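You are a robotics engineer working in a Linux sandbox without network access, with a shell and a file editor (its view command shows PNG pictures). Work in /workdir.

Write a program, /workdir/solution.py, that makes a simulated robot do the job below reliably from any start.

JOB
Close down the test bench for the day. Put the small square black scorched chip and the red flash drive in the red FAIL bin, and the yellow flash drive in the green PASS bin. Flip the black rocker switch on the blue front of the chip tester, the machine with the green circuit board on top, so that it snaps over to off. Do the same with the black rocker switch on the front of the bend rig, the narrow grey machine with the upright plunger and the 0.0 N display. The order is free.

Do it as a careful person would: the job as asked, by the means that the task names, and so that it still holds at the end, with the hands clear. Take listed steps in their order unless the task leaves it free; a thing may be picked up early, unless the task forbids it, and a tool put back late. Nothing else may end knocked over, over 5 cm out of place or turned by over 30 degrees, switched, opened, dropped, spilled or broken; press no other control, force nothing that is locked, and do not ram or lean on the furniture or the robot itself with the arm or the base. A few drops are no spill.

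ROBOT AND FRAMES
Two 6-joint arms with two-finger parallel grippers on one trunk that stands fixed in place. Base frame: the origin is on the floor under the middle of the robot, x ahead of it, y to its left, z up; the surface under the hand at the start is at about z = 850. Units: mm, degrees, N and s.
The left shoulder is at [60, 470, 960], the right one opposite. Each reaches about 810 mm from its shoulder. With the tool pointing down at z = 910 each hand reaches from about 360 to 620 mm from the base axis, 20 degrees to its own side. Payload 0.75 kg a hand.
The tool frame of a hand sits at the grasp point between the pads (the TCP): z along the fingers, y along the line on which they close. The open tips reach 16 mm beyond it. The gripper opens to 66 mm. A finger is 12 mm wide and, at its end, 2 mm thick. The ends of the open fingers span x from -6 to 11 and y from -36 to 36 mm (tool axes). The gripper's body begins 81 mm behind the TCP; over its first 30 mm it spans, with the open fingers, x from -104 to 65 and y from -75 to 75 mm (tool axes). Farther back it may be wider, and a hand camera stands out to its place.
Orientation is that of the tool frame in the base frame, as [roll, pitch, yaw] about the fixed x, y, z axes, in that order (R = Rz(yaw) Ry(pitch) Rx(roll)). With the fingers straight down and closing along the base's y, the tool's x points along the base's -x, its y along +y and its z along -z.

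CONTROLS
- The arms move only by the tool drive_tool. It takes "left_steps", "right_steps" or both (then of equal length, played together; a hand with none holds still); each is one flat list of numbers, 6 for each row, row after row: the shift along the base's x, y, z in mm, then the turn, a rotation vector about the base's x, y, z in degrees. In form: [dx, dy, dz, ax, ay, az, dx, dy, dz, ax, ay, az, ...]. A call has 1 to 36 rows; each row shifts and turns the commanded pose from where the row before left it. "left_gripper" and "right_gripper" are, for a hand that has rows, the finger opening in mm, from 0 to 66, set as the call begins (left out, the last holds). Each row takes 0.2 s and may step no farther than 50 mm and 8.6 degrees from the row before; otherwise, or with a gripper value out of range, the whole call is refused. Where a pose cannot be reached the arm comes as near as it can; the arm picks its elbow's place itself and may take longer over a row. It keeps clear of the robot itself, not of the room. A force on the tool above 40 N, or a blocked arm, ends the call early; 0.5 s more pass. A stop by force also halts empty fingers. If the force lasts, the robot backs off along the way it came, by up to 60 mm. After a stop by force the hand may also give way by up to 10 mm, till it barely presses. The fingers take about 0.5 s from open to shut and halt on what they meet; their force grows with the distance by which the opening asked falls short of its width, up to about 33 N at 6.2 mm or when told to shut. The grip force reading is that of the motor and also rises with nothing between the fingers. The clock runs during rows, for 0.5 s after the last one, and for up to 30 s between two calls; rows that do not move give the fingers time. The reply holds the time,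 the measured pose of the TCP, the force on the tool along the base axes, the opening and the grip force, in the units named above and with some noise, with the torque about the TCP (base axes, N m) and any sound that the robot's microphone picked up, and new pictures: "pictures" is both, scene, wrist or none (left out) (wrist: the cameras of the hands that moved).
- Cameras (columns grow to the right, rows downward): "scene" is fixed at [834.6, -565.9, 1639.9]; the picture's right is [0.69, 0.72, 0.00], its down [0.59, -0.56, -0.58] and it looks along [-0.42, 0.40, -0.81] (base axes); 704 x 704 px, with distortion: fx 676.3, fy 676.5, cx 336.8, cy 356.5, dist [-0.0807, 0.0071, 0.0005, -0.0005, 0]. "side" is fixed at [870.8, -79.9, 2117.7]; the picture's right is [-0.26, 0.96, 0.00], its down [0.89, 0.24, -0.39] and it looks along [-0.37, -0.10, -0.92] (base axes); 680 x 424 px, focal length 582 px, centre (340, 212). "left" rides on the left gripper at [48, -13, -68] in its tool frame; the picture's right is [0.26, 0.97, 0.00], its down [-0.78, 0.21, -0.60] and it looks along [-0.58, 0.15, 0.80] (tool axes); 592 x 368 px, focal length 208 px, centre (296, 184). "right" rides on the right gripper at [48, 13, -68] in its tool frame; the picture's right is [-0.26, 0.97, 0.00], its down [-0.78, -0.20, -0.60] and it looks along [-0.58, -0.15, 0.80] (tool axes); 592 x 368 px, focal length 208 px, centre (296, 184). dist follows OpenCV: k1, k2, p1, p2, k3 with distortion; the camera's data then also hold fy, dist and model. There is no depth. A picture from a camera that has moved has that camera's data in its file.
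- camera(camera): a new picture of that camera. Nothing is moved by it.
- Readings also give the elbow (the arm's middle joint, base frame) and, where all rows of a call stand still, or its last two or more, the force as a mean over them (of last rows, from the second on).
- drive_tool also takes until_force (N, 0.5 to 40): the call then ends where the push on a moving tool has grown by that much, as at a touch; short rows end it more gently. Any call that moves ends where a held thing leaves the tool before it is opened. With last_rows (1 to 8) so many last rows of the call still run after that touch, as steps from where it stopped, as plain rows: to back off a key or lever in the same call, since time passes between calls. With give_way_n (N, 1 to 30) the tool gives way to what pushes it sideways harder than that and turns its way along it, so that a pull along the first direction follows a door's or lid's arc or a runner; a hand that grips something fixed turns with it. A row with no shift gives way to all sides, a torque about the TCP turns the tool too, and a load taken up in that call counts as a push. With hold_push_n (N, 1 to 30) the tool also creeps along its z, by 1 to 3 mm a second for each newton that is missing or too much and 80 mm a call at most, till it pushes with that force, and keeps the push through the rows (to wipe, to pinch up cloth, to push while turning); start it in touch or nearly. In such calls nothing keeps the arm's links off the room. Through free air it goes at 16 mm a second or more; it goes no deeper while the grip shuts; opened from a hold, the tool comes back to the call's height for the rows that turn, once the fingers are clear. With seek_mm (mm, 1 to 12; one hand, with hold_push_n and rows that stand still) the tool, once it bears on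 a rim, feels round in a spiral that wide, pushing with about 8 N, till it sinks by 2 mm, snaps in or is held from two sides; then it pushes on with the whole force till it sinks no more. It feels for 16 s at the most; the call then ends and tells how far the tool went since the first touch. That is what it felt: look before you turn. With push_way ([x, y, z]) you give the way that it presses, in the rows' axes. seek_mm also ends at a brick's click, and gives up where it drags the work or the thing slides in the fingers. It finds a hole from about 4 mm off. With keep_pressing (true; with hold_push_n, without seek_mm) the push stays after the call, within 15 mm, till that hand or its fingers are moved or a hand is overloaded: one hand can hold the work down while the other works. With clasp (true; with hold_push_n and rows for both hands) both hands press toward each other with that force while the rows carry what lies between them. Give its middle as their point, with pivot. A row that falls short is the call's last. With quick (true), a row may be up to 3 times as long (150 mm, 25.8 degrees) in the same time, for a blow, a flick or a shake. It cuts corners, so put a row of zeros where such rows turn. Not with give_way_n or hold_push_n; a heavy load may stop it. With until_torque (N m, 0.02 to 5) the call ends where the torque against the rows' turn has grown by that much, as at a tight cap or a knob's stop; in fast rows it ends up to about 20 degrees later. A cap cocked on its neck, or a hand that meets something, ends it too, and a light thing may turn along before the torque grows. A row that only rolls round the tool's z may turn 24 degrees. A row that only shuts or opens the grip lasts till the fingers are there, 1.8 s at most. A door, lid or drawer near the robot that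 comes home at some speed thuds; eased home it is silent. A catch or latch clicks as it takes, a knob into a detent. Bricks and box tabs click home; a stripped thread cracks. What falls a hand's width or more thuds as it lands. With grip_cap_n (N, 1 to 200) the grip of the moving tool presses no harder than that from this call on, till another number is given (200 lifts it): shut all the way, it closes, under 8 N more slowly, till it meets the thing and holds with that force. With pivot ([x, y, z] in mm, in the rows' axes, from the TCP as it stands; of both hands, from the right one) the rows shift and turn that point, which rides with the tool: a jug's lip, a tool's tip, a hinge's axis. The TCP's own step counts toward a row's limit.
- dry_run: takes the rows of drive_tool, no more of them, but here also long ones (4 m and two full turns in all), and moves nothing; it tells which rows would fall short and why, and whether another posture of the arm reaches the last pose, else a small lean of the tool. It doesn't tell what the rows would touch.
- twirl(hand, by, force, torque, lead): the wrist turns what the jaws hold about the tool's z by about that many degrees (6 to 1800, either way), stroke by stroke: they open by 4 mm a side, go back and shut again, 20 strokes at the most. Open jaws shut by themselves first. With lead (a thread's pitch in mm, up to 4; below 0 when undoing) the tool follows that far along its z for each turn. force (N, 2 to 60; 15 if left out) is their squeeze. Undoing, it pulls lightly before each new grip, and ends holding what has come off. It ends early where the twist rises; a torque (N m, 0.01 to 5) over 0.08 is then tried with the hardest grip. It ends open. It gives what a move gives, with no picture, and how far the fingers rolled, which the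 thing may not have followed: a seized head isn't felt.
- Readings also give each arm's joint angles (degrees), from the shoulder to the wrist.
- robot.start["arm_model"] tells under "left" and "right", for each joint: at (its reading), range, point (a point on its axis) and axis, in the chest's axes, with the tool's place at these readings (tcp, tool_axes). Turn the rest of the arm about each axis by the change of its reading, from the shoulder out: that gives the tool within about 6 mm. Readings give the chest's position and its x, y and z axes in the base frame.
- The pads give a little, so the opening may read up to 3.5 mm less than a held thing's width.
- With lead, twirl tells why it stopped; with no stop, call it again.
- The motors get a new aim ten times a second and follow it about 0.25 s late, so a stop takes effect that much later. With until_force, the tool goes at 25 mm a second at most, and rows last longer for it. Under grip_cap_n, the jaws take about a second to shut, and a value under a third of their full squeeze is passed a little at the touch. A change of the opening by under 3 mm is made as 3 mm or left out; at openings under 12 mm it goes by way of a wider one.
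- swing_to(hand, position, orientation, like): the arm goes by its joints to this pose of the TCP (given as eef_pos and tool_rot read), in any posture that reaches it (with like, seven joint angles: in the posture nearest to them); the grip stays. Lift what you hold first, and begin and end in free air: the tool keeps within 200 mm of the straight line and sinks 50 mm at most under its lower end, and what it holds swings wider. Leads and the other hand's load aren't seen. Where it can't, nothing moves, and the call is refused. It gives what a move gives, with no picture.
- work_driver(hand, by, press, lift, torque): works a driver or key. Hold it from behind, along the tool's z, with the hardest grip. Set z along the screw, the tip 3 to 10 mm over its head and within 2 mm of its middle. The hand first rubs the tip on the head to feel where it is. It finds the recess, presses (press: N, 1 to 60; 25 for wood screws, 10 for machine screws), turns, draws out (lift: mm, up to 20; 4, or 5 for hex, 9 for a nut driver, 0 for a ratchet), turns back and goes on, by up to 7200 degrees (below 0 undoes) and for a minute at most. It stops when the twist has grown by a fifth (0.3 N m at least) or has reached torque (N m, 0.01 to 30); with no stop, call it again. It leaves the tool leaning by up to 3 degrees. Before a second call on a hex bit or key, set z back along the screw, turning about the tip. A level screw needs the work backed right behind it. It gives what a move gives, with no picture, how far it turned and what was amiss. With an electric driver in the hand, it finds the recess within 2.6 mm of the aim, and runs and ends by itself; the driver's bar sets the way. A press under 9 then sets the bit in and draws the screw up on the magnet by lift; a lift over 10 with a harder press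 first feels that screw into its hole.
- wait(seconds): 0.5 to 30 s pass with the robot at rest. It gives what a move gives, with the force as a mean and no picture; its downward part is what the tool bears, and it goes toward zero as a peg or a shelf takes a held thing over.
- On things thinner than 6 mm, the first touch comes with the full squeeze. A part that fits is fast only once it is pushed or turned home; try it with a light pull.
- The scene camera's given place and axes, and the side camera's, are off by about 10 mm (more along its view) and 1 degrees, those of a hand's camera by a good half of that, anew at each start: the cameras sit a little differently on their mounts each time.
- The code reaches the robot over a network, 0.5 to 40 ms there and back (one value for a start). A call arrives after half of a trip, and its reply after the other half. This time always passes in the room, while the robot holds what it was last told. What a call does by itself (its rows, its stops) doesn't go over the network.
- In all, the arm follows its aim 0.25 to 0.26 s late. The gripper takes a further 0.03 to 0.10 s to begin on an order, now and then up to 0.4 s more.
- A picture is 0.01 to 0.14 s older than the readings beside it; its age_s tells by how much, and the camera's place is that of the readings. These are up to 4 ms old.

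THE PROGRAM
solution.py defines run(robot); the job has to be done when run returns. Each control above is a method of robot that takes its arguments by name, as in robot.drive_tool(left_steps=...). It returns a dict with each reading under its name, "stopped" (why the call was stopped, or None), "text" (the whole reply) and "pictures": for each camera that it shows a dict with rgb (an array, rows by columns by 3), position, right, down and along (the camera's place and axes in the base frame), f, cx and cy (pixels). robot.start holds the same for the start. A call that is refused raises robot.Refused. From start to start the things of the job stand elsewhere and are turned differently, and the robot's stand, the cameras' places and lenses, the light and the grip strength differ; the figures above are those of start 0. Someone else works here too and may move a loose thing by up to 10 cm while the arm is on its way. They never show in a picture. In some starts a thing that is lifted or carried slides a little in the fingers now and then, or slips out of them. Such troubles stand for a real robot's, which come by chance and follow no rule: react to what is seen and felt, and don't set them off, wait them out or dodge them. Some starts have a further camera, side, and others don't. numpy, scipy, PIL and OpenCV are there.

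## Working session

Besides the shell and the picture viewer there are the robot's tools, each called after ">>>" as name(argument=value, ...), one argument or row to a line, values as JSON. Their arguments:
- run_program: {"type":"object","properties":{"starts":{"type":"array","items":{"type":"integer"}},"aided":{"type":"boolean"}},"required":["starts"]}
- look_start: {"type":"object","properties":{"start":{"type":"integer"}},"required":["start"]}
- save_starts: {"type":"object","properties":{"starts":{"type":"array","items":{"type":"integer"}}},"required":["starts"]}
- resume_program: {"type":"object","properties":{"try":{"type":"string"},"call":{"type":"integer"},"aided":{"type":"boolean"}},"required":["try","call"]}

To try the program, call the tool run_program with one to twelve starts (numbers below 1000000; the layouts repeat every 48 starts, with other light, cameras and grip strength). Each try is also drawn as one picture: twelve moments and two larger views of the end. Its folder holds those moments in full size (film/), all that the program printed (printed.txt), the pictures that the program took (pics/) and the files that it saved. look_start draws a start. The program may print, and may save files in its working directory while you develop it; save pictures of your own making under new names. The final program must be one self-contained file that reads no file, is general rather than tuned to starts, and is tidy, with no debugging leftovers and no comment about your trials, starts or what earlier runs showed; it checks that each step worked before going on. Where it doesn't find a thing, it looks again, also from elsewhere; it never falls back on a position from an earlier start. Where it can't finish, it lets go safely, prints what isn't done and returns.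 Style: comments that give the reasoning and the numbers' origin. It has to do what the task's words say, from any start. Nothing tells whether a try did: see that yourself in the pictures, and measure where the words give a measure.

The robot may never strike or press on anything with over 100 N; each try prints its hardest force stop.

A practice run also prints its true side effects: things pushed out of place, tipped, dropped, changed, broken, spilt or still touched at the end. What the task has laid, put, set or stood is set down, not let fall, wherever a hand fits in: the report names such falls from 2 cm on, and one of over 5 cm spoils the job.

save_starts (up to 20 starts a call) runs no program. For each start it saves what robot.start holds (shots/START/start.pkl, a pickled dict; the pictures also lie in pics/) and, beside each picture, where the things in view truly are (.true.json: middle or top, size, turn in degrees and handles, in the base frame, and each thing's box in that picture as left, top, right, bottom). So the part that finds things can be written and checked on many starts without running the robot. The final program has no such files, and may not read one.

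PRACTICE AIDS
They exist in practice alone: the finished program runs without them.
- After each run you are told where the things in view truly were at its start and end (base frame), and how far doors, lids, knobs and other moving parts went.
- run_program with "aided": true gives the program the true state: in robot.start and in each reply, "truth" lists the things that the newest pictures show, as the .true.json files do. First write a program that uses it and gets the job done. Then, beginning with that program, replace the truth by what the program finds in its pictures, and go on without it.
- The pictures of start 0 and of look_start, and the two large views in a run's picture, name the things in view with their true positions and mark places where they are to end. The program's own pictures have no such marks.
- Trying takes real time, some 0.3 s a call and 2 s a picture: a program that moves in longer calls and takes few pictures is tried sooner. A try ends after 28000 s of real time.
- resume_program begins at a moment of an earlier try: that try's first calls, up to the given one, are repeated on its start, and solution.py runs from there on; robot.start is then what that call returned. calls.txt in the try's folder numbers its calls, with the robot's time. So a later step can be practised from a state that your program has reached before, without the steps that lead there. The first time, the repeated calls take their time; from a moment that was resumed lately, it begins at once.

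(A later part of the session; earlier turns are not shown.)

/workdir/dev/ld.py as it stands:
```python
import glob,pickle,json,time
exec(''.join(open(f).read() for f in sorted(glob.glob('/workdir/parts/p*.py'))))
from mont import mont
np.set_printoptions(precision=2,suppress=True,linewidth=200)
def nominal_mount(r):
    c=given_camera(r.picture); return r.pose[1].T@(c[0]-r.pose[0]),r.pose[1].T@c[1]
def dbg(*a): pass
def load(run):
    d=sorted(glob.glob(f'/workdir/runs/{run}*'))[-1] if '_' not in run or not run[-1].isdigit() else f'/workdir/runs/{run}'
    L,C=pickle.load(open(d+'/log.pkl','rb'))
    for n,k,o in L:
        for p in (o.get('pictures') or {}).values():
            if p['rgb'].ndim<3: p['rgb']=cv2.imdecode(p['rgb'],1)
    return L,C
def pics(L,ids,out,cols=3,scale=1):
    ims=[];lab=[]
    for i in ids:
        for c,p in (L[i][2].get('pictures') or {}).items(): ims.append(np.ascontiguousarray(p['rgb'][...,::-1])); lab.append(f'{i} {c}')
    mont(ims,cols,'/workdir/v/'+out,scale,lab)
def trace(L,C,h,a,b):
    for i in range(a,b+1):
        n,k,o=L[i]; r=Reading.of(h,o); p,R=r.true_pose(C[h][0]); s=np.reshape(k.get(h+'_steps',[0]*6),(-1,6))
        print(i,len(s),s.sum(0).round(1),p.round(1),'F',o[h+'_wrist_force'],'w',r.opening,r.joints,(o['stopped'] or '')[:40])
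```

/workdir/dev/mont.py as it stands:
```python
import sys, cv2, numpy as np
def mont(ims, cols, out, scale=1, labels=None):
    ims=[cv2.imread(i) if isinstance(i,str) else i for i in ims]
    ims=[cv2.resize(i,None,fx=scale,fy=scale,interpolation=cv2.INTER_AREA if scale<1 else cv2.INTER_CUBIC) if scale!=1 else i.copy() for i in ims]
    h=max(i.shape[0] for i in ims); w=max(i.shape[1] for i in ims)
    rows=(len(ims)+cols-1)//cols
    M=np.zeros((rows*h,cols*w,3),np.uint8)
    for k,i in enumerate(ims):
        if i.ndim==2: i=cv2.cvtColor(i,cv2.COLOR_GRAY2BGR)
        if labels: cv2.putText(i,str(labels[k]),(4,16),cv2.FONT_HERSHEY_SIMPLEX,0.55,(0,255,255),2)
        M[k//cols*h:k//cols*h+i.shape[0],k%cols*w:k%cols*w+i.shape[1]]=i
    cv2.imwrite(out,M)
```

```bash
cd /workdir && cat parts/p3a_see.py parts/p3b_panel.py
```

```text
# ---------------------------------------------------------------- finding loose things

@dataclass(frozen=True)
class Kind:
    """A box-shaped thing, and the nested rectangles that it shows from above.

    A zone is (length, width, colour class, least share of that class), from the inside out;
    a minus before the class means anything else. Sizes are measured in unwarped pictures.
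    """
    name: str
    size: tuple  # length, width, height
    step: float  # cell size that still resolves the zones
    zones: tuple
    overturned: tuple = ()  # other sets of zones, for how it may lie after a fall


def drive_kind(colour):
    """A pale label on a coloured body; the size leaves out the 12 mm plug."""
    around = (61, 35, "-" + colour, 0.45)
    return Kind(colour + " flash drive", (46, 19, 9), 1.5,
                ((33, 12, "pale", 0.3), (45, 19, colour, 0.25), around),
                (((44, 17, colour, 0.5), around),))


def bin_kind(name, colour):
    return Kind(name, (160, 110, 50), 5.0,
                ((160, 110, colour, 0.45), (188, 138, "-" + colour, 0.6)))


CHIP = Kind("scorched chip", (27, 27, 3), 2.5, ((25, 25, "black", 0.4), (47, 47, "ground", 0.65)),
            tuple(((26, 26, "-" + c, 0.5), (47, 47, c, 0.7)) for c in ("mat", "red")))
RED_DRIVE, YELLOW_DRIVE = drive_kind("red"), drive_kind("yellow")
FAIL_BIN, PASS_BIN = bin_kind("FAIL bin", "red"), bin_kind("PASS bin", "leaf")
BINS = (FAIL_BIN, PASS_BIN)
LABEL_ON_RED = ((33, 12, "pale", 0.3), (47, 27, "red", 0.5))  # the red drive in the red bin
BIN_FLOOR = BENCH + 3.0
SURE = 0.6  # a whole thing scores 0.7 to 0.9, the things that look most like one up to 0.6
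MAT_COLOUR = np.array([60.0, 115.0, 98.0], np.float32)  # the bench mat under white light
WORK_AREA = (np.array([170.0, -850.0]), np.array([820.0, 850.0]))  # all that the arms can reach


@dataclass
class Found:
    kind: Kind
    place: np.ndarray  # middle of its footprint, x and y
    yaw: float  # direction of its length
    score: float  # 1 for a whole, sharp outline
    floor: float = BENCH
    view: View = None
    within: Kind = None  # the bin that the same picture shows it in


def mat_colour(views):
    """The mat fills much of every wide picture, so it serves as the white balance."""
    samples = [view.sample(view.rgb, level_grid(*WORK_AREA, 8.0, BENCH)) for view in views]
    colours = np.vstack([colours[shown] for colours, shown in samples])
    r, g, b = colours.T
    teal = colours[(g > 1.25 * r) & (b > 0.7 * g) & (b < 1.12 * g) & (g > 30)]
    return np.median(teal, axis=0) if len(teal) > 50 else MAT_COLOUR


def surroundings(image):
    """Median, over a patch far larger than the chip, of an image that runs from 0 to 1."""
    small = (np.clip(cv2.resize(image, None, fx=0.25, fy=0.25), 0, 1) * 255).astype(np.uint8)
    return cv2.resize(cv2.medianBlur(small, 41), image.shape[::-1]) / 255


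def colour_classes(rgb, mat):
    """Maps from 0 to 1 of how well each pixel fits each colour class."""
    gain = MAT_COLOUR / mat
    # Glare greys the mat, which is no colour cast: take over only part of the red ratio.
    gain[0] = np.sqrt(gain[0] * gain[1] * gain[1] / gain[2])
    r, g, b = (blur(rgb, 0.6) * gain).transpose(2, 0, 1)
    bright = np.maximum(np.maximum(r, g), b) + 8  # 8 levels keep noise down in the dark
    vivid = (bright - 8 - np.minimum(np.minimum(r, g), b)) / bright
    green = (g - r) / bright
    blueness = (b - r) / np.maximum(g - r, 4)  # 0.7 on the mat, whatever the glare
    lit = np.maximum(surroundings(bright / 400) * 400, MAT_COLOUR[1])
    classes = {
        "red": ramp((r - g) / bright, 0.12, 0.32) * ramp((g - b) / bright, 0.25, 0.12),
        "yellow": ramp((g - b) / bright, 0.15, 0.38) * ramp(r / (g + 1), 0.75, 0.95),
        "leaf": ramp(green, 0.04, 0.12) * ramp(blueness, 0.58, 0.33),
        "mat": ramp(green, 0.08, 0.2) * ramp(np.abs(blueness - 0.7), 0.35, 0.2),
        "pale": ramp(vivid, 0.38, 0.2) * ramp(bright, 90, 130),
        # In glare the chip is as bright as the mat, but it stays the duller of the two.
        "black": ramp(vivid / (surroundings(vivid) + 0.02), 0.8, 0.45)
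        * ramp(bright / lit, 1.5, 1.1),
    }
    ground = np.max([classes[colour] for colour in ("mat", "red", "leaf")], axis=0)
    return classes | {"ground": ground * (1 - classes["black"])}


def box_kernel(length, width, yaw, step, size):
    """Soft-edged mask of a turned rectangle, on a square grid of `size` cells."""
    x, y = np.meshgrid(*[(np.arange(size) - size // 2) * step] * 2, indexing="ij")
    c, s = np.cos(np.radians(yaw)), np.sin(np.radians(yaw))
    outside = np.maximum(np.abs(c * x + s * y) - length / 2, np.abs(c * y - s * x) - width / 2)
    return ramp(outside, step / 2, -step / 2)


def evidence(view, kind, colour, grid):
    """One colour class over a grid on the floor, for a thing this high; a half where unseen."""
    layers = []
    # Unwarped at the level of its foot, a bin smears away from the camera, and at the level of
    # its rim toward it; what both have in common is its exact footprint.
    for height in [kind.size[2]] + [0] * (kind in BINS):
        points = grid + height * UP
        layer, shown = view.sample(view.classes[colour.lstrip("-")], points)
        layers.append(np.where(shown & (view.grain(points) < 2.3 * kind.step), layer, 0.5))
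    layer = np.min(layers, axis=0).astype(np.float32)
    return 1 - layer if colour.startswith("-") else layer


def search_box(view, kind, zones, low, high, floor, step, yaws, avoid=()):
    """Best place and yaw of a thing. All zones must fit, so their scores multiply."""
    rim = int(np.hypot(*zones[-1][:2]) / 2 / step) + 1
    grid = level_grid(low - rim * step, high + (rim + 1) * step, step, floor)
    maps = [evidence(view, kind, zone[2], grid) for zone in zones]
    places = grid[rim:-rim, rim:-rim, :2]
    allowed = np.ones(places.shape[:2], np.float32)
    for place in avoid:
        allowed *= np.linalg.norm(places - place, axis=2) > kind.size[0]
    best = None
    for yaw in yaws:
        score, inner = allowed, 0
        for (length, width, _, least), layer in zip(zones, maps):
            box = box_kernel(length, width, yaw, step, 2 * rim + 1)
            share = cv2.matchTemplate(layer, (box - inner) / np.sum(box - inner), cv2.TM_CCORR)
            score, inner = score * ramp(share, least, 1), box
        cell = np.unravel_index(score.argmax(), score.shape)
        fit = float(score[cell]) ** (1 / len(zones))
        if best is None or fit > best.score:
            best = Found(kind, places[cell], yaw, fit, floor, view)
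    return best


def find_thing(view, kind, near=None, radius=0.0, floor=BENCH, zones=None, avoid=()):
    """The best fit for a thing in one view, within `radius` of `near` or anywhere in reach."""
    low, high = WORK_AREA if near is None else (near - radius, near + radius)
    zones, step = zones or kind.zones, kind.step
    yaws = np.arange(0, 90 if kind is CHIP else 180, 10.0)
    coarse = search_box(view, kind, zones, low, high, floor, step, yaws, avoid)
    if coarse.score == 0:
        return coarse
    return search_box(view, kind, zones, coarse.place - 1.5 * step, coarse.place + 1.5 * step,
                      floor, step / 5, coarse.yaw + np.arange(-9, 9.1, 1.0))


def in_frame_of(thing, points):
    """Level coordinates of points along and across a thing."""
    return (points[..., :2] - thing.place) @ rot_z(thing.yaw)[:2, :2]


def beyond_outline(thing, points):
    """How far points lie outside a thing's footprint; below zero inside it."""
    return np.max(np.abs(in_frame_of(thing, points)) - np.array(thing.kind.size[:2]) / 2, axis=-1)


def bin_is_there(view, box):
    """Whether the part of a bin that a close view shows is where it was measured before."""
    grid = level_grid(box.place - 130, box.place + 130, 3.0, BENCH)
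    colour, beyond = evidence(view, box.kind, box.kind.zones[0][2], grid), beyond_outline(box, grid)
    seen = colour != 0.5
    inside, outside = colour[seen & (beyond < -8)], colour[seen & (beyond > 8) & (beyond < 25)]
    return len(inside) > 60 and inside.mean() > 0.65 and np.sum(outside) < 20 + 0.15 * len(outside)


def shows_floor(view, box, place):
    """Whether a place lies in a bin, and the line of sight to it passes inside the rim."""
    sight = view.camera[0] - np.r_[place, BIN_FLOOR]
    at_rim = place + sight[:2] * min((BENCH + box.kind.size[2] - BIN_FLOOR) / sight[2], 1)
    return beyond_outline(box, place) < -5 and beyond_outline(box, at_rim) < 0


def mat_share(view, points, unseen=1.0):
    """Share of some points on the bench that is bare mat."""
    mat, shown = view.sample(view.classes["mat"], points.reshape(1, -1, 3))
    return np.mean(np.where(shown, mat, unseen))


# ---------------------------------------------------------------- finding the switches

@dataclass(frozen=True)
class Machine:
    """A front panel as a drawing, measured in pictures that were unwarped onto its plane.

    Each shape is (left, right, bottom, top, how far it stands out, colour), counted from the
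    middle of the rocker; later ones cover earlier ones. Squares are drawn as discs, and a shape
    without a colour is left out of the comparison because its look changes.
    """
    name: str
    level: float  # the rocker's pivot above the bench
    display: tuple  # left, right, bottom, top of the lettering that goes out with the power
    shapes: tuple


INK, STEEL, MAT = (35, 36, 36), (135, 135, 135), (45, 85, 70)
TESTER = Machine("chip tester", 38.0, (-246, -180, 0, 20), (
    (-160, 37, -38, -32, 0, MAT), (-160, 37, -33, 47, 0, STEEL),
    (-160, 30.5, -27.5, 40.5, 0, (35, 55, 80)), (-150, -92, -22, 30, 0, None),  # the dial
    (-14, 14, 22.5, 27.5, 0, (110, 120, 135)), (-56, -32, -7.5, -2.5, 0, (110, 120, 135)),
    (-53.5, -34.5, 1.5, 20.5, 4, (50, 150, 75)), (-12.5, 12.5, -18.5, 18.5, 2, INK)))
RIG = Machine("bend rig", 33.0, (-141, -75, 1, 17), (
    (-154, 29, -33, -25, 0, MAT), (-154, 29, -25, 37, 0, (175, 175, 170)),
    (-152, -64, -8, 26, 0, INK), (-149, -67, -5, 23, 0, (135, 150, 135)),
    (-142, -72, -1, 19, 0, None), (-13, 13, 22, 27, 0, (115, 115, 112)),
    (-52.5, -29.5, -0.5, 22.5, 1, (85, 90, 85)), (-50.5, -31.5, 1.5, 20.5, 3, (220, 220, 215)),
    (-12.5, 12.5, -18.5, 18.5, 2, INK)))


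@dataclass
class Panel:
    machine: Machine
    place: np.ndarray  # middle of the rocker on the panel's face, x, y and z
    yaw: float  # direction into the panel
    score: float


def shade(rgb):
    """On a log scale, a change of light only adds a constant."""
    return np.log(np.asarray(rgb, np.float32) + 12)


def drawing(machine, step, left):
    """Points of a panel (into it, to the left, up) right of `left`, and their shades."""
    fine = 0.5
    u, z = np.meshgrid(np.arange(left, 40, fine), np.arange(-40, 50, fine))
    paint, known, out = np.zeros(u.shape + (3,), np.float32), np.zeros(u.shape), np.zeros(u.shape)
    for u0, u1, z0, z1, proud, colour in machine.shapes:
        du, dz = (2 * u - u0 - u1) / (u1 - u0), (2 * z - z0 - z1) / (z1 - z0)
        inside = (np.hypot(du, dz) if u1 - u0 == z1 - z0 else np.maximum(abs(du), abs(dz))) < 1
        paint[inside], known[inside], out[inside] = shade(colour or 0), bool(colour), proud
    soft = blur(known, step / fine / 2)
    paint = blur(paint * known[..., None], step / fine / 2) / np.maximum(soft, 1e-3)[..., None]
    keep = np.zeros(u.shape, bool)
    keep[::int(step / fine), ::int(step / fine)] = True
    keep &= soft > 0.75
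    return np.c_[-out[keep], -u[keep], z[keep]], paint[keep]


def likeness(views, points, paint):
    """How like the drawing each row of points looks: a correlation of shades for each view.

    A view counts by the share of the panel that it shows, and a glimpse alone scores low.
    """
    total, weight = 0, 0
    for view in views:
        seen, shown = view.sample(view.shades, points)
        w = shown[..., None] / np.maximum(3 * shown.sum(1), 1)[:, None, None]
        a, b = (x - (w * x).sum((1, 2), keepdims=True) for x in (seen, paint))
        ab, aa, bb = ((w * x).sum((1, 2)) for x in (a * b, a * a, b * b))
        share = shown.mean(1) ** 2
        total, weight = total + share * ab / np.sqrt((aa + 0.01) * (bb + 0.01)), weight + share
    return total / np.maximum(weight, 0.3 * len(views) ** 0.5)


def refine_panel(views, panel, step=3.0, left=-160.0, yaw_too=True):
    """Shift, and unless told otherwise turn, a panel's drawing till it fits best."""
    points, paint = drawing(panel.machine, step, left)

    def moved(x):
        return panel.place + x[:3], panel.yaw + (x[3] / 2 if yaw_too else 0)

    def cost(x):
        place, yaw = moved(x)
        # The calibration gets heights right to about 3 mm; this keeps depth and height apart.
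        doubt = 0.002 * ((place[2] - BENCH - panel.machine.level) / 3) ** 2
        return doubt - likeness(views, (place + points @ rot_z(yaw).T)[None], paint)[0]

    n = 4 if yaw_too else 3
    start = np.r_[np.zeros((1, n)), 2 * step * np.eye(n)]
    fit = minimize(cost, start[0], method="Nelder-Mead",
                   options={"initial_simplex": start, "xatol": 0.1, "fatol": 1e-4})
    return Panel(panel.machine, *moved(fit.x), -fit.fun)


def find_panel(views, machine, low=(560, -900), high=(900, 900)):
    """Search a machine's front, which faces the robot, between two corners on the bench."""
    points, paint = drawing(machine, 8.0, -160)
    places = level_grid(low, high, 8.0, BENCH + machine.level)
    score = np.array([likeness(views, row[:, None] + points, paint) for row in places])
    peaks = np.argwhere(score == cv2.dilate(score, np.ones((7, 7))))
    peaks = sorted(map(tuple, peaks), key=lambda cell: -score[cell])[:3]
    tries = [refine_panel(views, Panel(machine, places[cell], 0.0, 0.0), 6.0) for cell in peaks]
    return refine_panel(views, max(tries, key=lambda panel: panel.score))


def on_panel(panel, u, z):
    """Points of a panel's face, u to the right of the rocker's middle and z above it."""
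    return panel.place + np.stack([np.zeros_like(u), -u, z], -1) @ rot_z(panel.yaw).T


def lettering(view, panel):
    """Contrast of fine strokes on a machine's display, or None where it is mostly hidden."""
    u0, u1, z0, z1 = panel.machine.display
    points = on_panel(panel, *np.meshgrid(np.arange(u0, u1, 1.0), np.arange(z0, z1, 1.0)))
    light, shown = view.sample(view.shades[..., 1], points)
    whole = shown.all(axis=0)
    if whole.mean() < 0.6:
        return None
    # Letters change from column to column; the frame and glare hardly do.
    columns = blur(light[:, whole], 1.0)
    return float(np.median(np.std(columns - cv2.blur(columns, (15, 1)), axis=1)))
```

```bash
cd /workdir && cat parts/p5_plan.py
```

```text
# ---------------------------------------------------------------- choosing poses

TRAVEL_LEVEL = BENCH + 80.0  # the bins' rims, the 2 cm that an arm may sag, and 1 cm to spare
ENOUGH_ROOM = 6.0  # about twice what the calibrated hand is off


def lines(*corners):
    """Points at most 1 cm apart along a chain of corners, so that no bin wall fits between."""
    corners = np.array(corners, float)
    return np.vstack([np.linspace(a, b, int(np.linalg.norm(b - a) / 10) + 2)
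                      for a, b in zip(corners, corners[1:])])


def rectangle(x0, x1, y, z):
    return lines((x0, -y, z), (x1, -y, z), (x1, y, z), (x0, y, z), (x0, -y, z))


FINGER = np.vstack([lines((-27, 6, -49), (-3, 1, 16), (8, 1, 16), (29, 6, -49)),
                    lines((-24, 30, -55), (-22, 35, -42), (-17, 23, -31), (-3, 3, 16),
                          (8, 3, 16), (17, 23, -31), (22, 35, -42), (24, 30, -55))])
# Within the given outline of the body: the finger rails, the block on the outer side, and the
# hand camera on its stalk on the inner side.
BODY = np.vstack([rectangle(-35, 35, 75, -81), rectangle(-104, 65, 23, -81),
                  rectangle(-104, 65, 23, -135), rectangle(40, 56, 24, -62),
                  rectangle(40, 65, 24, -75)])


def within_reach(side, pose):
    """Whether the joints get there with room to correct, and with the wrist clearly bent.

    A straight wrist lines up both roll joints, and the hand then strays from its path.
    """
    if not 200 < stretch(side, pose) < STRETCHED - 6:
        return False
    q = inverse(side, pose)
    return q[1] < 68 and 15 < q[4] < 120 and abs(q[5]) < 150


def raised(side, pose, height):
    """A pose lifted by `height`, mostly back along the fingers, which keeps their aim in view,
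    and drawn in as far as it takes not to stretch the arm more."""
    fingers = pose[1][:, 2]
    inward = -rot_z(bearing(pose[0] - HAND * fingers - SHOULDER[side]))[:, 0]
    p = pose[0] + height * (0.3 * UP + 0.7 * fingers / min(fingers[2], -0.5))
    for _ in range(60):
        if stretch(side, (p, pose[1])) <= max(stretch(side, pose), STRETCHED - 20):
            break
        p = p + 2 * inward
    return p, pose[1]


def between(a, b, share):
    """A pose on the straight line between two with the same orientation."""
    return a[0] + share * (b[0] - a[0]), a[1]


NO_LOAD = np.zeros((0, 3))


def half_size(kind):
    """Half the length and width of a thing; a drive's plug may be at either end."""
    return np.array(kind.size[:2]) / 2 + [12 * (kind in (RED_DRIVE, YELLOW_DRIVE)), 0]


@dataclass
class Room:
    """What a hand has to keep off: loose things, the machines' fronts and the bench."""
    things: list
    panels: list

    def clearance(self, pose, opening, load=NO_LOAD):
        """Least distance from the hand, and the points `load` that it holds, to any of them."""
        cloud = np.vstack([BODY, *on_fingers(FINGER, opening), load]) @ pose[1].T + pose[0]
        gaps = [cloud[:len(BODY), 2] - BENCH - 8]  # tweezers and boards lie about, up to 8 mm high
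        for thing in self.things:
            aside = np.max(np.abs(in_frame_of(thing, cloud)) - half_size(thing.kind), axis=1)
            if thing.kind in BINS:
                aside = np.abs(aside + 1.5) - 1.5  # hollow, with 3 mm walls
            above = cloud[:, 2] - thing.floor - thing.kind.size[2]
            gaps.append(np.hypot(np.maximum(aside, 0), np.maximum(above, 0)))
        for panel in self.panels:
            # The tester's dial stands out by 22 mm; all that is higher is set back.
            ahead = (panel.place - cloud) @ rot_z(panel.yaw)[:, 0]
            gaps.append(ahead - np.where(cloud[:, 2] < BENCH + 90, 22, 0))
        return min(gap.min() for gap in gaps)


@dataclass
class Plan:
    """A pose down at the work, and the one at travel level from which it is reached."""
    cost: float
    pose: tuple
    above: tuple
    opening: float

    def gap(self, room, load=NO_LOAD):
        """The tightest place on the way down; one that is too tight ends the search."""
        gap = np.inf
        for share in (0, 0.25, 0.5, 0.75):
            if gap > ENOUGH_ROOM / 2:
                pose = between(self.pose, self.above, share)
                gap = min(gap, room.clearance(pose, self.opening, load))
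        return gap


def best_plan(side, room, hands, spots, load=NO_LOAD):
    """The cheapest pair of a hand (cost, orientation, opening) and a spot (cost, x, y, z) that
    fits, with the fingertips over the spot and the lowest point at its height; or None.

    A stretched arm is hard to steer, and a tight fit leaves nothing for errors: both cost extra.
    """
    spots, choices = np.array(spots), []
    for cost, R, opening in hands:
        fingers = on_fingers(FINGER, opening).reshape(-1, 3)
        # A leaning finger stands on one corner of its end, and that is where it grips.
        tips = R @ (TIP + [4 * np.clip(-4 * R[2, 0], -1, 1), 0, 0])
        places = spots[:, 1:] - [tips[0], tips[1], np.min(np.vstack([fingers, load]) @ R[2])]
        far = np.linalg.norm(places - HAND * R[:, 2] - SHOULDER[side], axis=1)
        costs = cost + spots[:, 0] + 0.8 * np.maximum(far - 565, 0)
        choices += [(c, p, R, opening) for c, p, d in zip(costs, places, far) if d < STRETCHED - 6]
    best = None
    for cost, p, R, opening in sorted(choices, key=lambda choice: choice[0])[:4000]:
        if best and cost >= best.cost:
            break
        if room.clearance((p, R), opening, load) < ENOUGH_ROOM or not within_reach(side, (p, R)):
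            continue
        low = p[2] + np.min(np.vstack([TIP, load]) @ R[2])
        plan = Plan(cost, (p, R), raised(side, (p, R), TRAVEL_LEVEL - low), opening)
        gap = plan.gap(room, load)
        plan.cost += 4 * max(18 - gap, 0) + abs(inverse(side, plan.pose)[5]) / 12
        if gap > ENOUGH_ROOM and within_reach(side, plan.above):
            best = plan if best is None or plan.cost < best.cost else best
    return best


def clutter(thing, yaw, opening):
    """Share of the bench beside a thing, where the fingertips come down, that is not bare."""
    if thing.view is None or thing.floor != BENCH:
        return 0.0
    strip = level_grid((-9, thing.kind.size[1] / 2 + 5), (9.1, opening / 2 + 8), 2.0, 0.0)
    strips = np.array([strip, strip * [1, -1, 1]]) @ rot_z(yaw).T
    return 1 - mat_share(thing.view, strips + np.r_[thing.place, BENCH])


def plan_grasp(side, room, thing):
    """Pinch a thing across its width, with both fingertips down on what it lies on.

    The hand may lean about the line on which the fingers close. Last resorts for reach and room
    are to meet the thing askew, which the fingers straighten out, and, for the thicker drives,
    to lean a little sideways.
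    """
    hands = []
    turns = range(0, 360, 90 if thing.kind is CHIP else 180)
    sideways = (0,) if thing.kind is CHIP else (0, -7, 7)
    for quarter, skew, spare in product(turns, (0, -12, 12, -24, 24), (24, 12)):
        yaw, opening = thing.yaw + quarter + skew, thing.kind.size[1] + spare + abs(skew) / 3
        cost = 2 * abs(skew) + 2 * (24 - spare) + 150 * clutter(thing, yaw, opening)
        for lean, roll in product(range(-30, 51, 5), sideways):
            R = turn(roll * rot_z(yaw)[:, 0]) @ tool_turn(yaw, lean)
            hands.append((cost + lean ** 2 / 30 + 3 * abs(roll), R, opening))
    return best_plan(side, room, hands, [(0, *thing.place, thing.floor)])


@dataclass
class Load:
    """A thing in the hand: its outline, and the way that was up, both in the tool frame."""
    kind: Kind
    outline: np.ndarray
    up: np.ndarray

    @classmethod
    def of(cls, thing, pose):
        x, y = half_size(thing.kind)
        flat = rectangle(-x, x, y, 0) @ rot_z(bearing(pose[1][:, 1]) + 90).T
        outline = (flat + np.r_[thing.place, thing.floor] - pose[0]) @ pose[1]
        return cls(thing.kind, outline, UP @ pose[1])

    def lying(self, pose, floor):
        """Where the thing is to be expected when it is let go at this pose."""
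        middle = pose[0] + pose[1] @ (self.outline.min(0) + self.outline.max(0)) / 2
        return Found(self.kind, middle[:2], bearing(pose[1][:, 1]) + 90, 0.0, floor)


def plan_release(side, room, spots, load):
    """Set a load down, about level, on one of the spots, with room to open the fingers."""
    toward = bearing(np.array(spots[0][1:]) - SHOULDER[side])
    hands = []
    for yaw, lean, roll in product(range(-90, 91, 15), range(0, 46, 5), (0, -15, 15)):
        R = turn(roll * rot_z(toward + yaw)[:, 0]) @ tool_turn(toward + yaw, lean)
        tilt = np.degrees(np.arccos(min(R[2] @ load.up, 1)))
        if tilt < 32:
            hands.append((lean / 3 + tilt ** 2 / 15, R, load.kind.size[1] + 12))
    return best_plan(side, room, hands, spots, load.outline)


def spots_in(box):
    """Places in a bin, the middle preferred; far out, a load may be let go 8 mm up."""
    offsets = product(range(-54, 55, 18), (0, -14, 14, -28, 28), (0, 8))
    return sorted((np.hypot(x / 2, y) / 3 + 4 * z,
                   *(np.r_[box.place, BIN_FLOOR] + rot_z(box.yaw) @ [x, y, z]))
                  for x, y, z in offsets)


def viewpoint(side, room, target, height=300.0, yaw=0.0, lean=0.0, toward=0.0, aim=17.0, aside=0.0):
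    """A pose whose camera is `height` over the bench and looks at `target`; or None.

    As the camera sees them, the fingertips lie 28 degrees off the tool's z; `aim` is that angle
    for the target, and `aside` puts it to one side. Yaw and the way of the lean count from the
    arm's own direction. For far targets the hand stays back and leans out more.
    """
    way = bearing(target - SHOULDER[side])
    for more in range(0, 61, 5):
        R = rot_z(way) @ rot_y(-more) @ tool_turn(yaw, lean, toward)
        ray = R @ turn([aside, 0, 0]) @ rot_y(-aim)[:, 2]
        if ray[2] < -0.25:
            pose = target + ray * (BENCH + height - target[2]) / ray[2] - R @ [48, 0, -68], R
            if (within_reach(side, pose) and stretch(side, pose) < 570
                    and inverse(side, pose)[4] > 25 and room.clearance(pose, OPEN) > 30):
                return pose
    return None


NOSE = np.array([-3.0, 0.0, 16.0])  # the edge of the shut fingertips that leads in a push
PRESS_HEIGHT = 10.0  # above the pivot: the rocker's upper half, 15 mm high, is its off side
APPROACH = ((110, 60), (75, 35), (48, 16), (30, 5), (18, 0))  # the nose's way in: back, and up


@dataclass
class Press:
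    """How the hand stands to a rocker: its greatest lean, and its turn off the arm's line."""
    side: str
    lean: float
    swing: float
    cost: float = 0.0

    def way(self, panel):
        return rot_z(bearing(panel.place - SHOULDER[self.side]) + self.swing)[:, 0]

    def nose(self, panel, back, up):
        return panel.place - back * self.way(panel) + (PRESS_HEIGHT + up) * UP

    def pose(self, panel, back, up):
        """The hand is as level as a clearly bent wrist allows, so it lies flatter as the arm
        reaches out. Near full stretch, the shoulder's stop at 70 degrees leaves less bend."""
        nose = self.nose(panel, back, up)
        bend = np.interp(np.hypot(*(nose - SHOULDER[self.side])[:2]), (760, 785, 803), (24, 15, 7))
        for lean in np.arange(self.lean, 20, -0.5):
            R = tool_turn(bearing(self.way(panel)), lean)
            if inverse(self.side, (nose - R @ NOSE, R))[4] >= bend:
                break
        return nose - R @ NOSE, R


def plan_press(side, things, panel):
    """The way to a rocker that keeps the hand camera, which hangs underneath, off the bins."""
    plans = []
    for lean, swing in product((74, 55, 51, 48, 45), (0, -10, 10, -20, 20)):
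        plan = Press(side, lean, swing)
        poses = [plan.pose(panel, *stage) for stage in APPROACH + ((3, 0),)]
        gap = min(Room(things, []).clearance(pose, 0) for pose in poses)
        plan.cost = (abs(swing) / 2 + (74 - lean) / 10 + 4 * max(15 - gap, 0)
                     + np.interp(stretch(side, poses[-1]), (560, 602, 606, 700), (0, 20, 99, 999)))
        plans.append(plan)
    return min(plans, key=lambda plan: plan.cost)
```

```bash
cd /workdir && cat runs/009_start30/dbg.txt | cut -c1-170
```

```text
4 locate FAIL bin [(array([ 325.5, -225.5]), 0.94), (array([ 324.5, -225.5]), 0.94)]
4    see FAIL bin [ 326. -225.] 1 0.94 None
4    see FAIL bin [ 324.5 -225.5] 3 0.94 None
4 locate PASS bin [(array([541.5,  71.5]), 0.89), (array([533.5,  81.5]), 0.94)]
4    see FAIL bin [ 326. -225.] 1 0.94 None
4    see PASS bin [541.  72.] 154 0.89 None
4    see FAIL bin [ 324.5 -225.5] 3 0.94 None
4    see PASS bin [533.5  81.5] 155 0.94 None
4 locate scorched chip [(array([ 571.8, -157.2]), 0.86), (array([ 567.2, -150.2]), 0.8)]
4    see FAIL bin [ 326. -225.] 1 0.94 None
4    see PASS bin [541.  72.] 154 0.89 None
4    see scorched chip [ 572.  -157.5] 21 0.86 None
4    see FAIL bin [ 324.5 -225.5] 3 0.94 None
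4    see PASS bin [533.5  81.5] 155 0.94 None
4    see scorched chip [ 567.2 -150.2] 21 0.8 None
4 locate red flash drive [(array([401.5, -55.5]), 0.86), (array([394. , -50.4]), 0.83)]
4    see FAIL bin [ 326. -225.] 1 0.94 None
4    see PASS bin [541.  72.] 154 0.89 None
4    see scorched chip [ 572.  -157.5] 21 0.86 None
4    see red flash drive [401.5 -55.4] 130 0.86 None
4    see FAIL bin [ 324.5 -225.5] 3 0.94 None
4    see PASS bin [533.5  81.5] 155 0.94 None
4    see scorched chip [ 567.2 -150.2] 21 0.8 None
4    see red flash drive [394.1 -50.3] 131 0.83 None
4 locate yellow flash drive [(array([551.7, -83.4]), 0.78), (array([545.8, -76.2]), 0.81)]
4 choice right 8.618464565209603 (np.float64(9.631448882631172), 1000.0)
20 cal right 8 [ 48.1  12.7 -69.8] [-0.   0.2  0.5 -1.7  2.9 -0.7] 413
20 panel chip tester [753.7 -89.6 885.6] -4.8 0.84
20 panel bend rig [ 729.1 -321.4  883.1] -4.0 0.84
22    see FAIL bin [ 316. -230.] 3 0.92 None
22    see scorched chip [ 561.5 -156. ] 28 0.75 None
24    see scorched chip [ 562.2 -157.2] 23 0.83 None
24    see yellow flash drive [541. -83.] 28 0.76 None
24 grasp 7.645401638891938 [ 564.5 -156.3  867.1] 51.0 [32.4 48.5 51.2 -1.7 70.5  9.9]
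26   close 1 [-0.2  0.2] -1 0.87 [-1.  -3.4 -1.2]
28   close 0.45 [-0.5  0. ] -1 0.88 [1.5 2.2 6. ]
30   close 0.18 [-1.8 -0.2] -2 0.87 [-2.2  0.8  0.1]
34 landed -2.6928824618763656
35   close 0 [-2.5 -0.5] -2 0.8 [-1.5  0.9 -2.5]
36 width 25.9
38 release 7.474260501351623 [ 316.1 -227.5  869.6] [ 41.4   8.  118.9   4.8  49.7 -49.8]
49 landed -2.34008276313466
54    see FAIL bin [ 307.5 -231.5] 3 0.86 None
54    see scorched chip [ 312.8 -229.8] 88 0.9 FAIL bin
54 choice left 14.232712503966033 (1000.0, np.float64(123.62618001805987))
54 choice right 6.604293918639056 (np.float64(70.43888767213298), 1000.0)
56    see FAIL bin [ 307. -232.] 3 0.92 None
56    see PASS bin [532.  77.] 155 0.73 None
56    see scorched chip [ 312.5 -230. ] 88 0.87 FAIL bin
56    see red flash drive [386.6 -56.8] 131 0.68 None
58    see PASS bin [529.5  77.5] 155 0.84 None
58    see red flash drive [387.6 -55. ] 130 0.77 None
58    see yellow flash drive [540.2 -80.6] 29 0.62 None
58 grasp 18.172164387254398 [385.9 -53.  866. ] 43.0 [ 52.   40.7  65.3   0.   74.  -78. ]
62   close 1 [-1.8  1.1] 1 0.93 [ 1.1  1.3 -1.8]
64   close 0.45 [-2.2  0.2] 1 0.93 [-0.8 -1.8  3.8]
66   close 0.18 [-2.5  0.1] 1 0.92 [-1.2  1.6 10.9]
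71 landed 0.03129208037944409
72   close 0 [-2.6 -0.5] 0 0.88 [-2.5 -1.4  1.1]
73 width 17.9
75 release 67.75704045668114 [ 275.8 -232.7  876.4] [ 38.4   6.7 120.8  17.8  58.5 -45. ]
88 landed -4.955091313717276
92    see FAIL bin [ 306.5 -235.5] 4 0.85 None
92    see PASS bin [530.  80.] 155 0.8 None
92    see scorched chip [ 310.8 -232.8] 89 0.86 FAIL bin
92    see red flash drive [ 272.6 -235.2] 75 0.93 FAIL bin
92 choice right 14.420620360797214 (1000.0, np.float64(124.0019996880227))
94    see yellow flash drive [541.4 -82.3] 29 0.79 None
94 grasp 18.260913196583147 [542.  -82.  867.8] 43.0 [40.  46.7 56.2 -4.5 57.5 12.8]
97   close 1 [-1.2 -0.1] 0 0.88 [0.3 2.6 0. ]
99   close 0.45 [-1.9  0.5] 0 0.88 [0.4 1.6 4.8]
101   close 0.18 [-2.5  0.1] -1 0.87 [-2.3 -1.6 -3.3]
105 landed -1.6425434360021427
106   close 0 [-2.6  0.4] -1 0.84 [ 1.2  1.1 -1.6]
107 width 17.9
112 release 18.235997913295616 [350.3   0.5 867.8] [58.3 32.6 82.   0.  45.4 -0. ]
122 landed -0.5517483559137872
124 choice left 5.268622397028581 (np.float64(42.67310727102332), 1000.0)
124 choice right 0.0062353782128206124 (1000.0, np.float64(124.0019996880227))
142 cal left 8 [ 41.5 -13.3 -66.9] [ 0.   0.7 -0.1 -2.2  1.1  3.1] 422
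142 panel chip tester [750.5 -92.4 880.3] -4.5 0.75
142 panel bend rig [ 722.9 -315.3  877.8] -4.6 0.81
144    see PASS bin [524.5  76.5] 155 0.91 None
144    see yellow flash drive [351.4   1.4] 58 0.6 None
146    see yellow flash drive [348.8  -0. ] 58 0.82 None
146 grasp 12.679799988641786 [347.4  -2.1 866. ] 43.0 [-58.7  46.4  54.7   0.   78.9  63.3]
149   close 1 [-0.9  0.2] 0 0.89 [ 1.4  0.5 -0.1]
151   close 0.45 [-0.7  0.5] 0 0.87 [ 0.7 -1.6  6.1]
153   close 0.18 [-1.   1.6] 0 0.83 [-2.4  2.  -4.1]
159 landed -5.433172174862648
160   close 0 [-0.8  1.6] 0 0.76 [-0.  -2.6 -5.4]
161 width 18.1
163 release 41.15883138799688 [519.7  76.  873.2] [-42.   47.2  53.1   4.7  65.3  71.8]
176 landed -8.093209074105289
181    see PASS bin [517.  82.] 155 0.78 None
181    see yellow flash drive [518.5  83.7] 65 0.77 PASS bin
184 press Press(side='right', lean=74, swing=0, cost=np.float64(20.885214231484984)) 791.117172035553 0
187    refine [-2.  -2.1  1.2] 0.85 [-0.5 -1.6 -5.4]
189    refine [ 0.1  0.1 -0.1] 0.83 [ 2.9 -0.2 -0.8]
191    stage (30, 5) [-0.6 -0.9 -1.1] [28.8 56.6 43.   0.4 21.6  1.9]
192    stage (18, 0) [ 0.   2.8 -0.8] [28.8 60.1 39.4  2.7 17.9 -0.3]
192    push 16.6 [ 1.2 -2.2  0.7] 0.0 [-27.6, -14.0, 2.7]
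193    push 13.8 [ 0.6 -1.2 -1.3] 0 [-30.8, -14.5, 0.3]
194    push 11.1 [-0.3  0.6 -0.8] 0 [-31.3, -15.8, 1.5]
195    push 8.9 [-0.1  0.2 -0.6] 0 [-31.7, -16.7, 2.1]
196 !!! None click
196    end 6.8 step 2 give 0.2 [-31.6, -16.3, 1.5]
199 display 0.14863550662994385 0.03575759381055832 True
201 press Press(side='right', lean=74, swing=0, cost=np.float64(0.0)) 685.4454836437911 0
204    refine [-1.  -3.  -1.1] 0.92 [-3.4 -1.7 15.1]
206    refine [ 0.6  0.4 -0.3] 0.93 [ 0.5 -0.1  1.4]
208    stage (30, 5) [ 0.7 -2.8  0.2] [12.2 36.4 75.2  0.5 21.4  1.6]
209    stage (18, 0) [ 0.6  0.9 -0.8] [12.3 39.2 71.7  1.9 21.6  0.5]
209    push 17.2 [ 0.2 -0.7  0.8] 0.0 [-16.5, -3.4, 1.5]
210    push 16.0 [ 0.2 -0.7 -0.3] 0.7 [-20.9, -5.5, 0.5]
211    push 13.1 [ 0.2 -1.1  0.4] 0 [-21.8, -4.3, 0.9]
212    push 11.7 [ 0.1 -0.4  0.4] 0.6 [-21.8, -3.5, 0.4]
213    push 10.2 [-0.1  0.2 -0.1] 1.1 [-21.6, -3.8, -0.1]
214    push 9.1 [ 0.  -0.1  0.1] 1.9 [-27.4, -5.2, 1.4]
215 !!! None click
215    end 6.3 step 2 give 0.4 [-26.3, -5.2, -0.1]
218 display 0.3225463628768921 0.007930601015686989 True
220    see FAIL bin [ 306. -236.] 5 0.86 None
220    see scorched chip [ 311.2 -233.2] 88 0.88 FAIL bin
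220    see red flash drive [ 272.6 -235.8] 75 0.94 FAIL bin
223    see PASS bin [514.5  83.5] 155 0.76 None
223    see yellow flash drive [517.8  84.3] 65 0.72 PASS bin
224 >>> The bench is closed down.
224 clock 358.8 cpu 56.679188513
```

```bash
cd /workdir/dev && cat > t_tr.py <<'E'
import sys
from ld import *
L,C=load(sys.argv[1]); trace(L,C,sys.argv[2],int(sys.argv[3]),int(sys.argv[4]))
E
python3 t_tr.py 009_start30 right 38 53; echo; python3 t_tr.py 009_start30 left 163 180; ls ../runs/009_start30; cat ../runs/009_start30/printed.txt
```

```text
38 4 [-2.4 -0.9 30.1  0.   0.   0. ] [ 552.  -162.8  950. ] F [-5.5, -4.2, -8.0] w 25.9 [32.5 45.3 40.3  0.1 83.7 10.6] 
39 12 [-236.1  -69.4   -3.8   -1.6    2.2   65.6] [ 316.5 -232.7  970.5] F [12.1, 8.1, -0.2] w 25.9 [ 37.8   0.5 106.6  10.8  69.7 -52.5] 
40 4 [ -0.5   0.5 -24.3  -1.9  -5.7  -0.2] [ 314.8 -232.4  944.6] F [11.7, 9.1, 0.6] w 25.9 [ 40.8   0.  112.1   5.9  61.1 -49.2] 
41 1 [0. 0. 0. 0. 0. 0.] [ 314.9 -232.4  944.6] F [11.9, 9.6, 0.1] w 25.9 [ 40.8   0.  112.2   5.9  61.1 -49.2] 
42 4 [  1.1   2.3 -32.9  -0.   -0.1  -0.8] [ 316.2 -229.8  921.2] F [2.2, 0.0, 5.7] w 25.9 [ 41.1   1.3 115.5   6.   54.6 -48.9] 
43 1 [0. 0. 0. 0. 0. 0.] [ 316.2 -229.8  921.2] F [1.4, 0.9, 6.3] w 25.9 [ 41.1   1.3 115.5   6.   54.6 -48.9] 
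44 5 [ -0.1   1.3 -36.3  -1.1   1.2  -0.3] [ 316.4 -229.3  884.8] F [1.9, 1.6, 6.3] w 25.9 [ 41.2   6.  117.4   6.   49.8 -48.9] 
45 5 [ -0.4   1.8 -15.2   0.2   0.   -0. ] [ 315.7 -227.9  869.4] F [3.2, 1.3, 7.2] w 25.9 [ 41.4   7.9 118.4   6.3  47.  -49. ] 
46 2 [ 0.  0. -3.  0.  0.  0.] [ 315.9 -227.6  868.4] F [2.5, 0.6, 9.9] w 25.9 [ 41.5   7.9 118.6   6.3  46.5 -49. ] 
47 2 [ 0.  0. -3.  0.  0.  0.] [ 316.2 -227.1  867.9] F [2.1, 0.9, 14.3] w 26.0 [ 41.5   7.9 118.7   6.4  46.2 -49.1] 
48 2 [ 0.  0. -3.  0.  0.  0.] [ 316.8 -226.1  867.3] F [-1.2, -2.5, 20.6] w 26.0 [ 41.5   7.9 118.7   6.5  45.7 -49.2] 
49 1 [0.  0.  5.9 0.  0.  0. ] [ 316.7 -226.1  867.4] F [-0.2, -1.6, 7.5] w 26.0 [ 41.5   7.9 118.7   6.5  45.8 -49.2] 
50 4 [0. 0. 0. 0. 0. 0.] [ 316.3 -226.6  868.2] F [0.8, -0.1, 4.9] w 38.9 [ 41.5   7.9 118.7   6.4  46.  -49. ] 
51 7 [-0.4 -5.6 78.  -0.3  0.4  0.1] [ 313.3 -235.   929.9] F [-0.6, 0.6, -9.0] w 39.0 [ 40.9   2.1 112.6   5.4  61.  -48.2] 
52 3 [ 0.3 -0.6 16.2  0.   0.   0. ] [ 314.2 -234.7  945.9] F [-1.0, 1.1, -8.9] w 39.0 [ 40.9   0.9 110.6   5.3  64.  -47.9] 
53 7 [-27.7 -24.6 136.1  -3.8  -0.3 -45. ] [ 294.8 -255.7 1084.7] F [0.9, -0.3, -8.3] w 66.0 [45.4 -7.4 93.2 -3.3 91.6  3.3] 

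163 3 [-1.8  3.  21.4  0.   0.   0. ] [343.6   0.6 941.4] F [-2.7, 3.4, -10.0] w 18.1 [-58.8  45.2  41.3   2.1  94.1  60.4] 
164 7 [163.8  81.2   4.   -9.  -14.5   7. ] [508.3  80.7 952.9] F [-10.0, 7.9, -5.3] w 17.9 [-42.2  40.3  49.4   6.   73.6  69.2] 
165 2 [-0.9  1.1 -7.5  1.   0.  -0.2] [510.5  81.8 949.2] F [17.9, -15.4, 5.8] w 17.9 [-42.2  40.4  50.2   6.6  72.5  69.3] 
166 2 [-3.1  0.  -3.8  0.7  0.7 -0. ] [507.3  81.1 948.7] F [1.8, -1.0, -0.7] w 17.9 [-42.4  40.4  50.2   6.6  73.1  69.2] 
167 1 [0. 0. 0. 0. 0. 0.] [507.3  81.1 948.7] F [1.5, 0.1, -1.1] w 17.9 [-42.4  40.4  50.2   6.6  73.1  69.2] 
168 5 [  5.7  -1.9 -35.7   0.4   0.2   0.1] [511.   78.7 924.8] F [5.4, -4.3, 7.5] w 17.9 [-42.5  41.6  52.6   7.2  69.1  68.7] 
169 1 [0. 0. 0. 0. 0. 0.] [511.   78.7 924.8] F [5.5, -5.2, 7.3] w 17.9 [-42.5  41.6  52.6   7.2  69.1  68.7] 
170 5 [  6.2  -1.6 -37.2   0.3   0.8   0. ] [514.4  77.9 883.9] F [-14.5, 12.0, 0.3] w 17.9 [-42.2  45.1  53.7   6.8  65.8  68.6] 
171 4 [  5.3  -1.9 -10.7  -0.3  -0.6  -0.1] [518.7  76.5 871.5] F [-15.9, 14.3, 0.6] w 17.9 [-42.1  46.6  53.4   7.1  64.4  68.6] 
172 2 [ 0.  0. -3.  0.  0.  0.] [520.   75.4 870.7] F [-8.0, 6.0, 3.1] w 17.9 [-42.1  46.7  53.4   7.1  63.9  68.6] 
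173 2 [ 0.  0. -3.  0.  0.  0.] [520.2  75.1 868. ] F [-8.5, 6.1, 2.2] w 17.9 [-42.1  47.   53.4   7.1  63.6  68.6] 
174 2 [ 0.  0. -3.  0.  0.  0.] [521.7  74.  867.5] F [3.6, -5.0, 6.4] w 17.9 [-42.1  47.1  53.4   7.2  63.   68.5] 
175 2 [ 0.  0. -3.  0.  0.  0.] [521.6  74.3 865.1] F [5.7, -5.7, 6.6] w 17.9 [-42.1  47.1  53.8   7.2  62.6  68.5] 
176 1 [0.  0.  4.6 0.  0.  0. ] [521.1  74.9 865. ] F [-14.8, 12.9, -0.3] w 17.9 [-42.1  47.1  53.8   7.2  62.8  68.5] 
177 4 [0. 0. 0. 0. 0. 0.] [521.9  74.7 866.1] F [-3.6, 2.5, 3.5] w 30.3 [-42.   47.1  53.6   7.3  62.9  68.5] 
178 7 [-14.4   7.1  79.3   0.2   0.5   0. ] [506.3  84.4 918. ] F [-1.3, 2.5, -9.1] w 30.9 [-42.3  43.   50.8   6.7  72.9  69.1] 
179 3 [-3.9  1.6 27.6  0.   0.   0. ] [505.   84.  946.5] F [-3.4, 3.6, -9.9] w 30.9 [-42.4  42.3  46.5   6.6  77.7  69.4] 
180 13 [-72.7  73.1 150.3 -19.8   9.4  72.6] [ 436.2  149.7 1108.6] F [-4.4, 3.2, -11.6] w 66.0 [-41.9  23.1  48.    6.   97.5  -3.3] 
calls.txt
dbg.txt
film
film.png
log.pkl
pics
printed.txt
solution.py
The bench is closed down.
```

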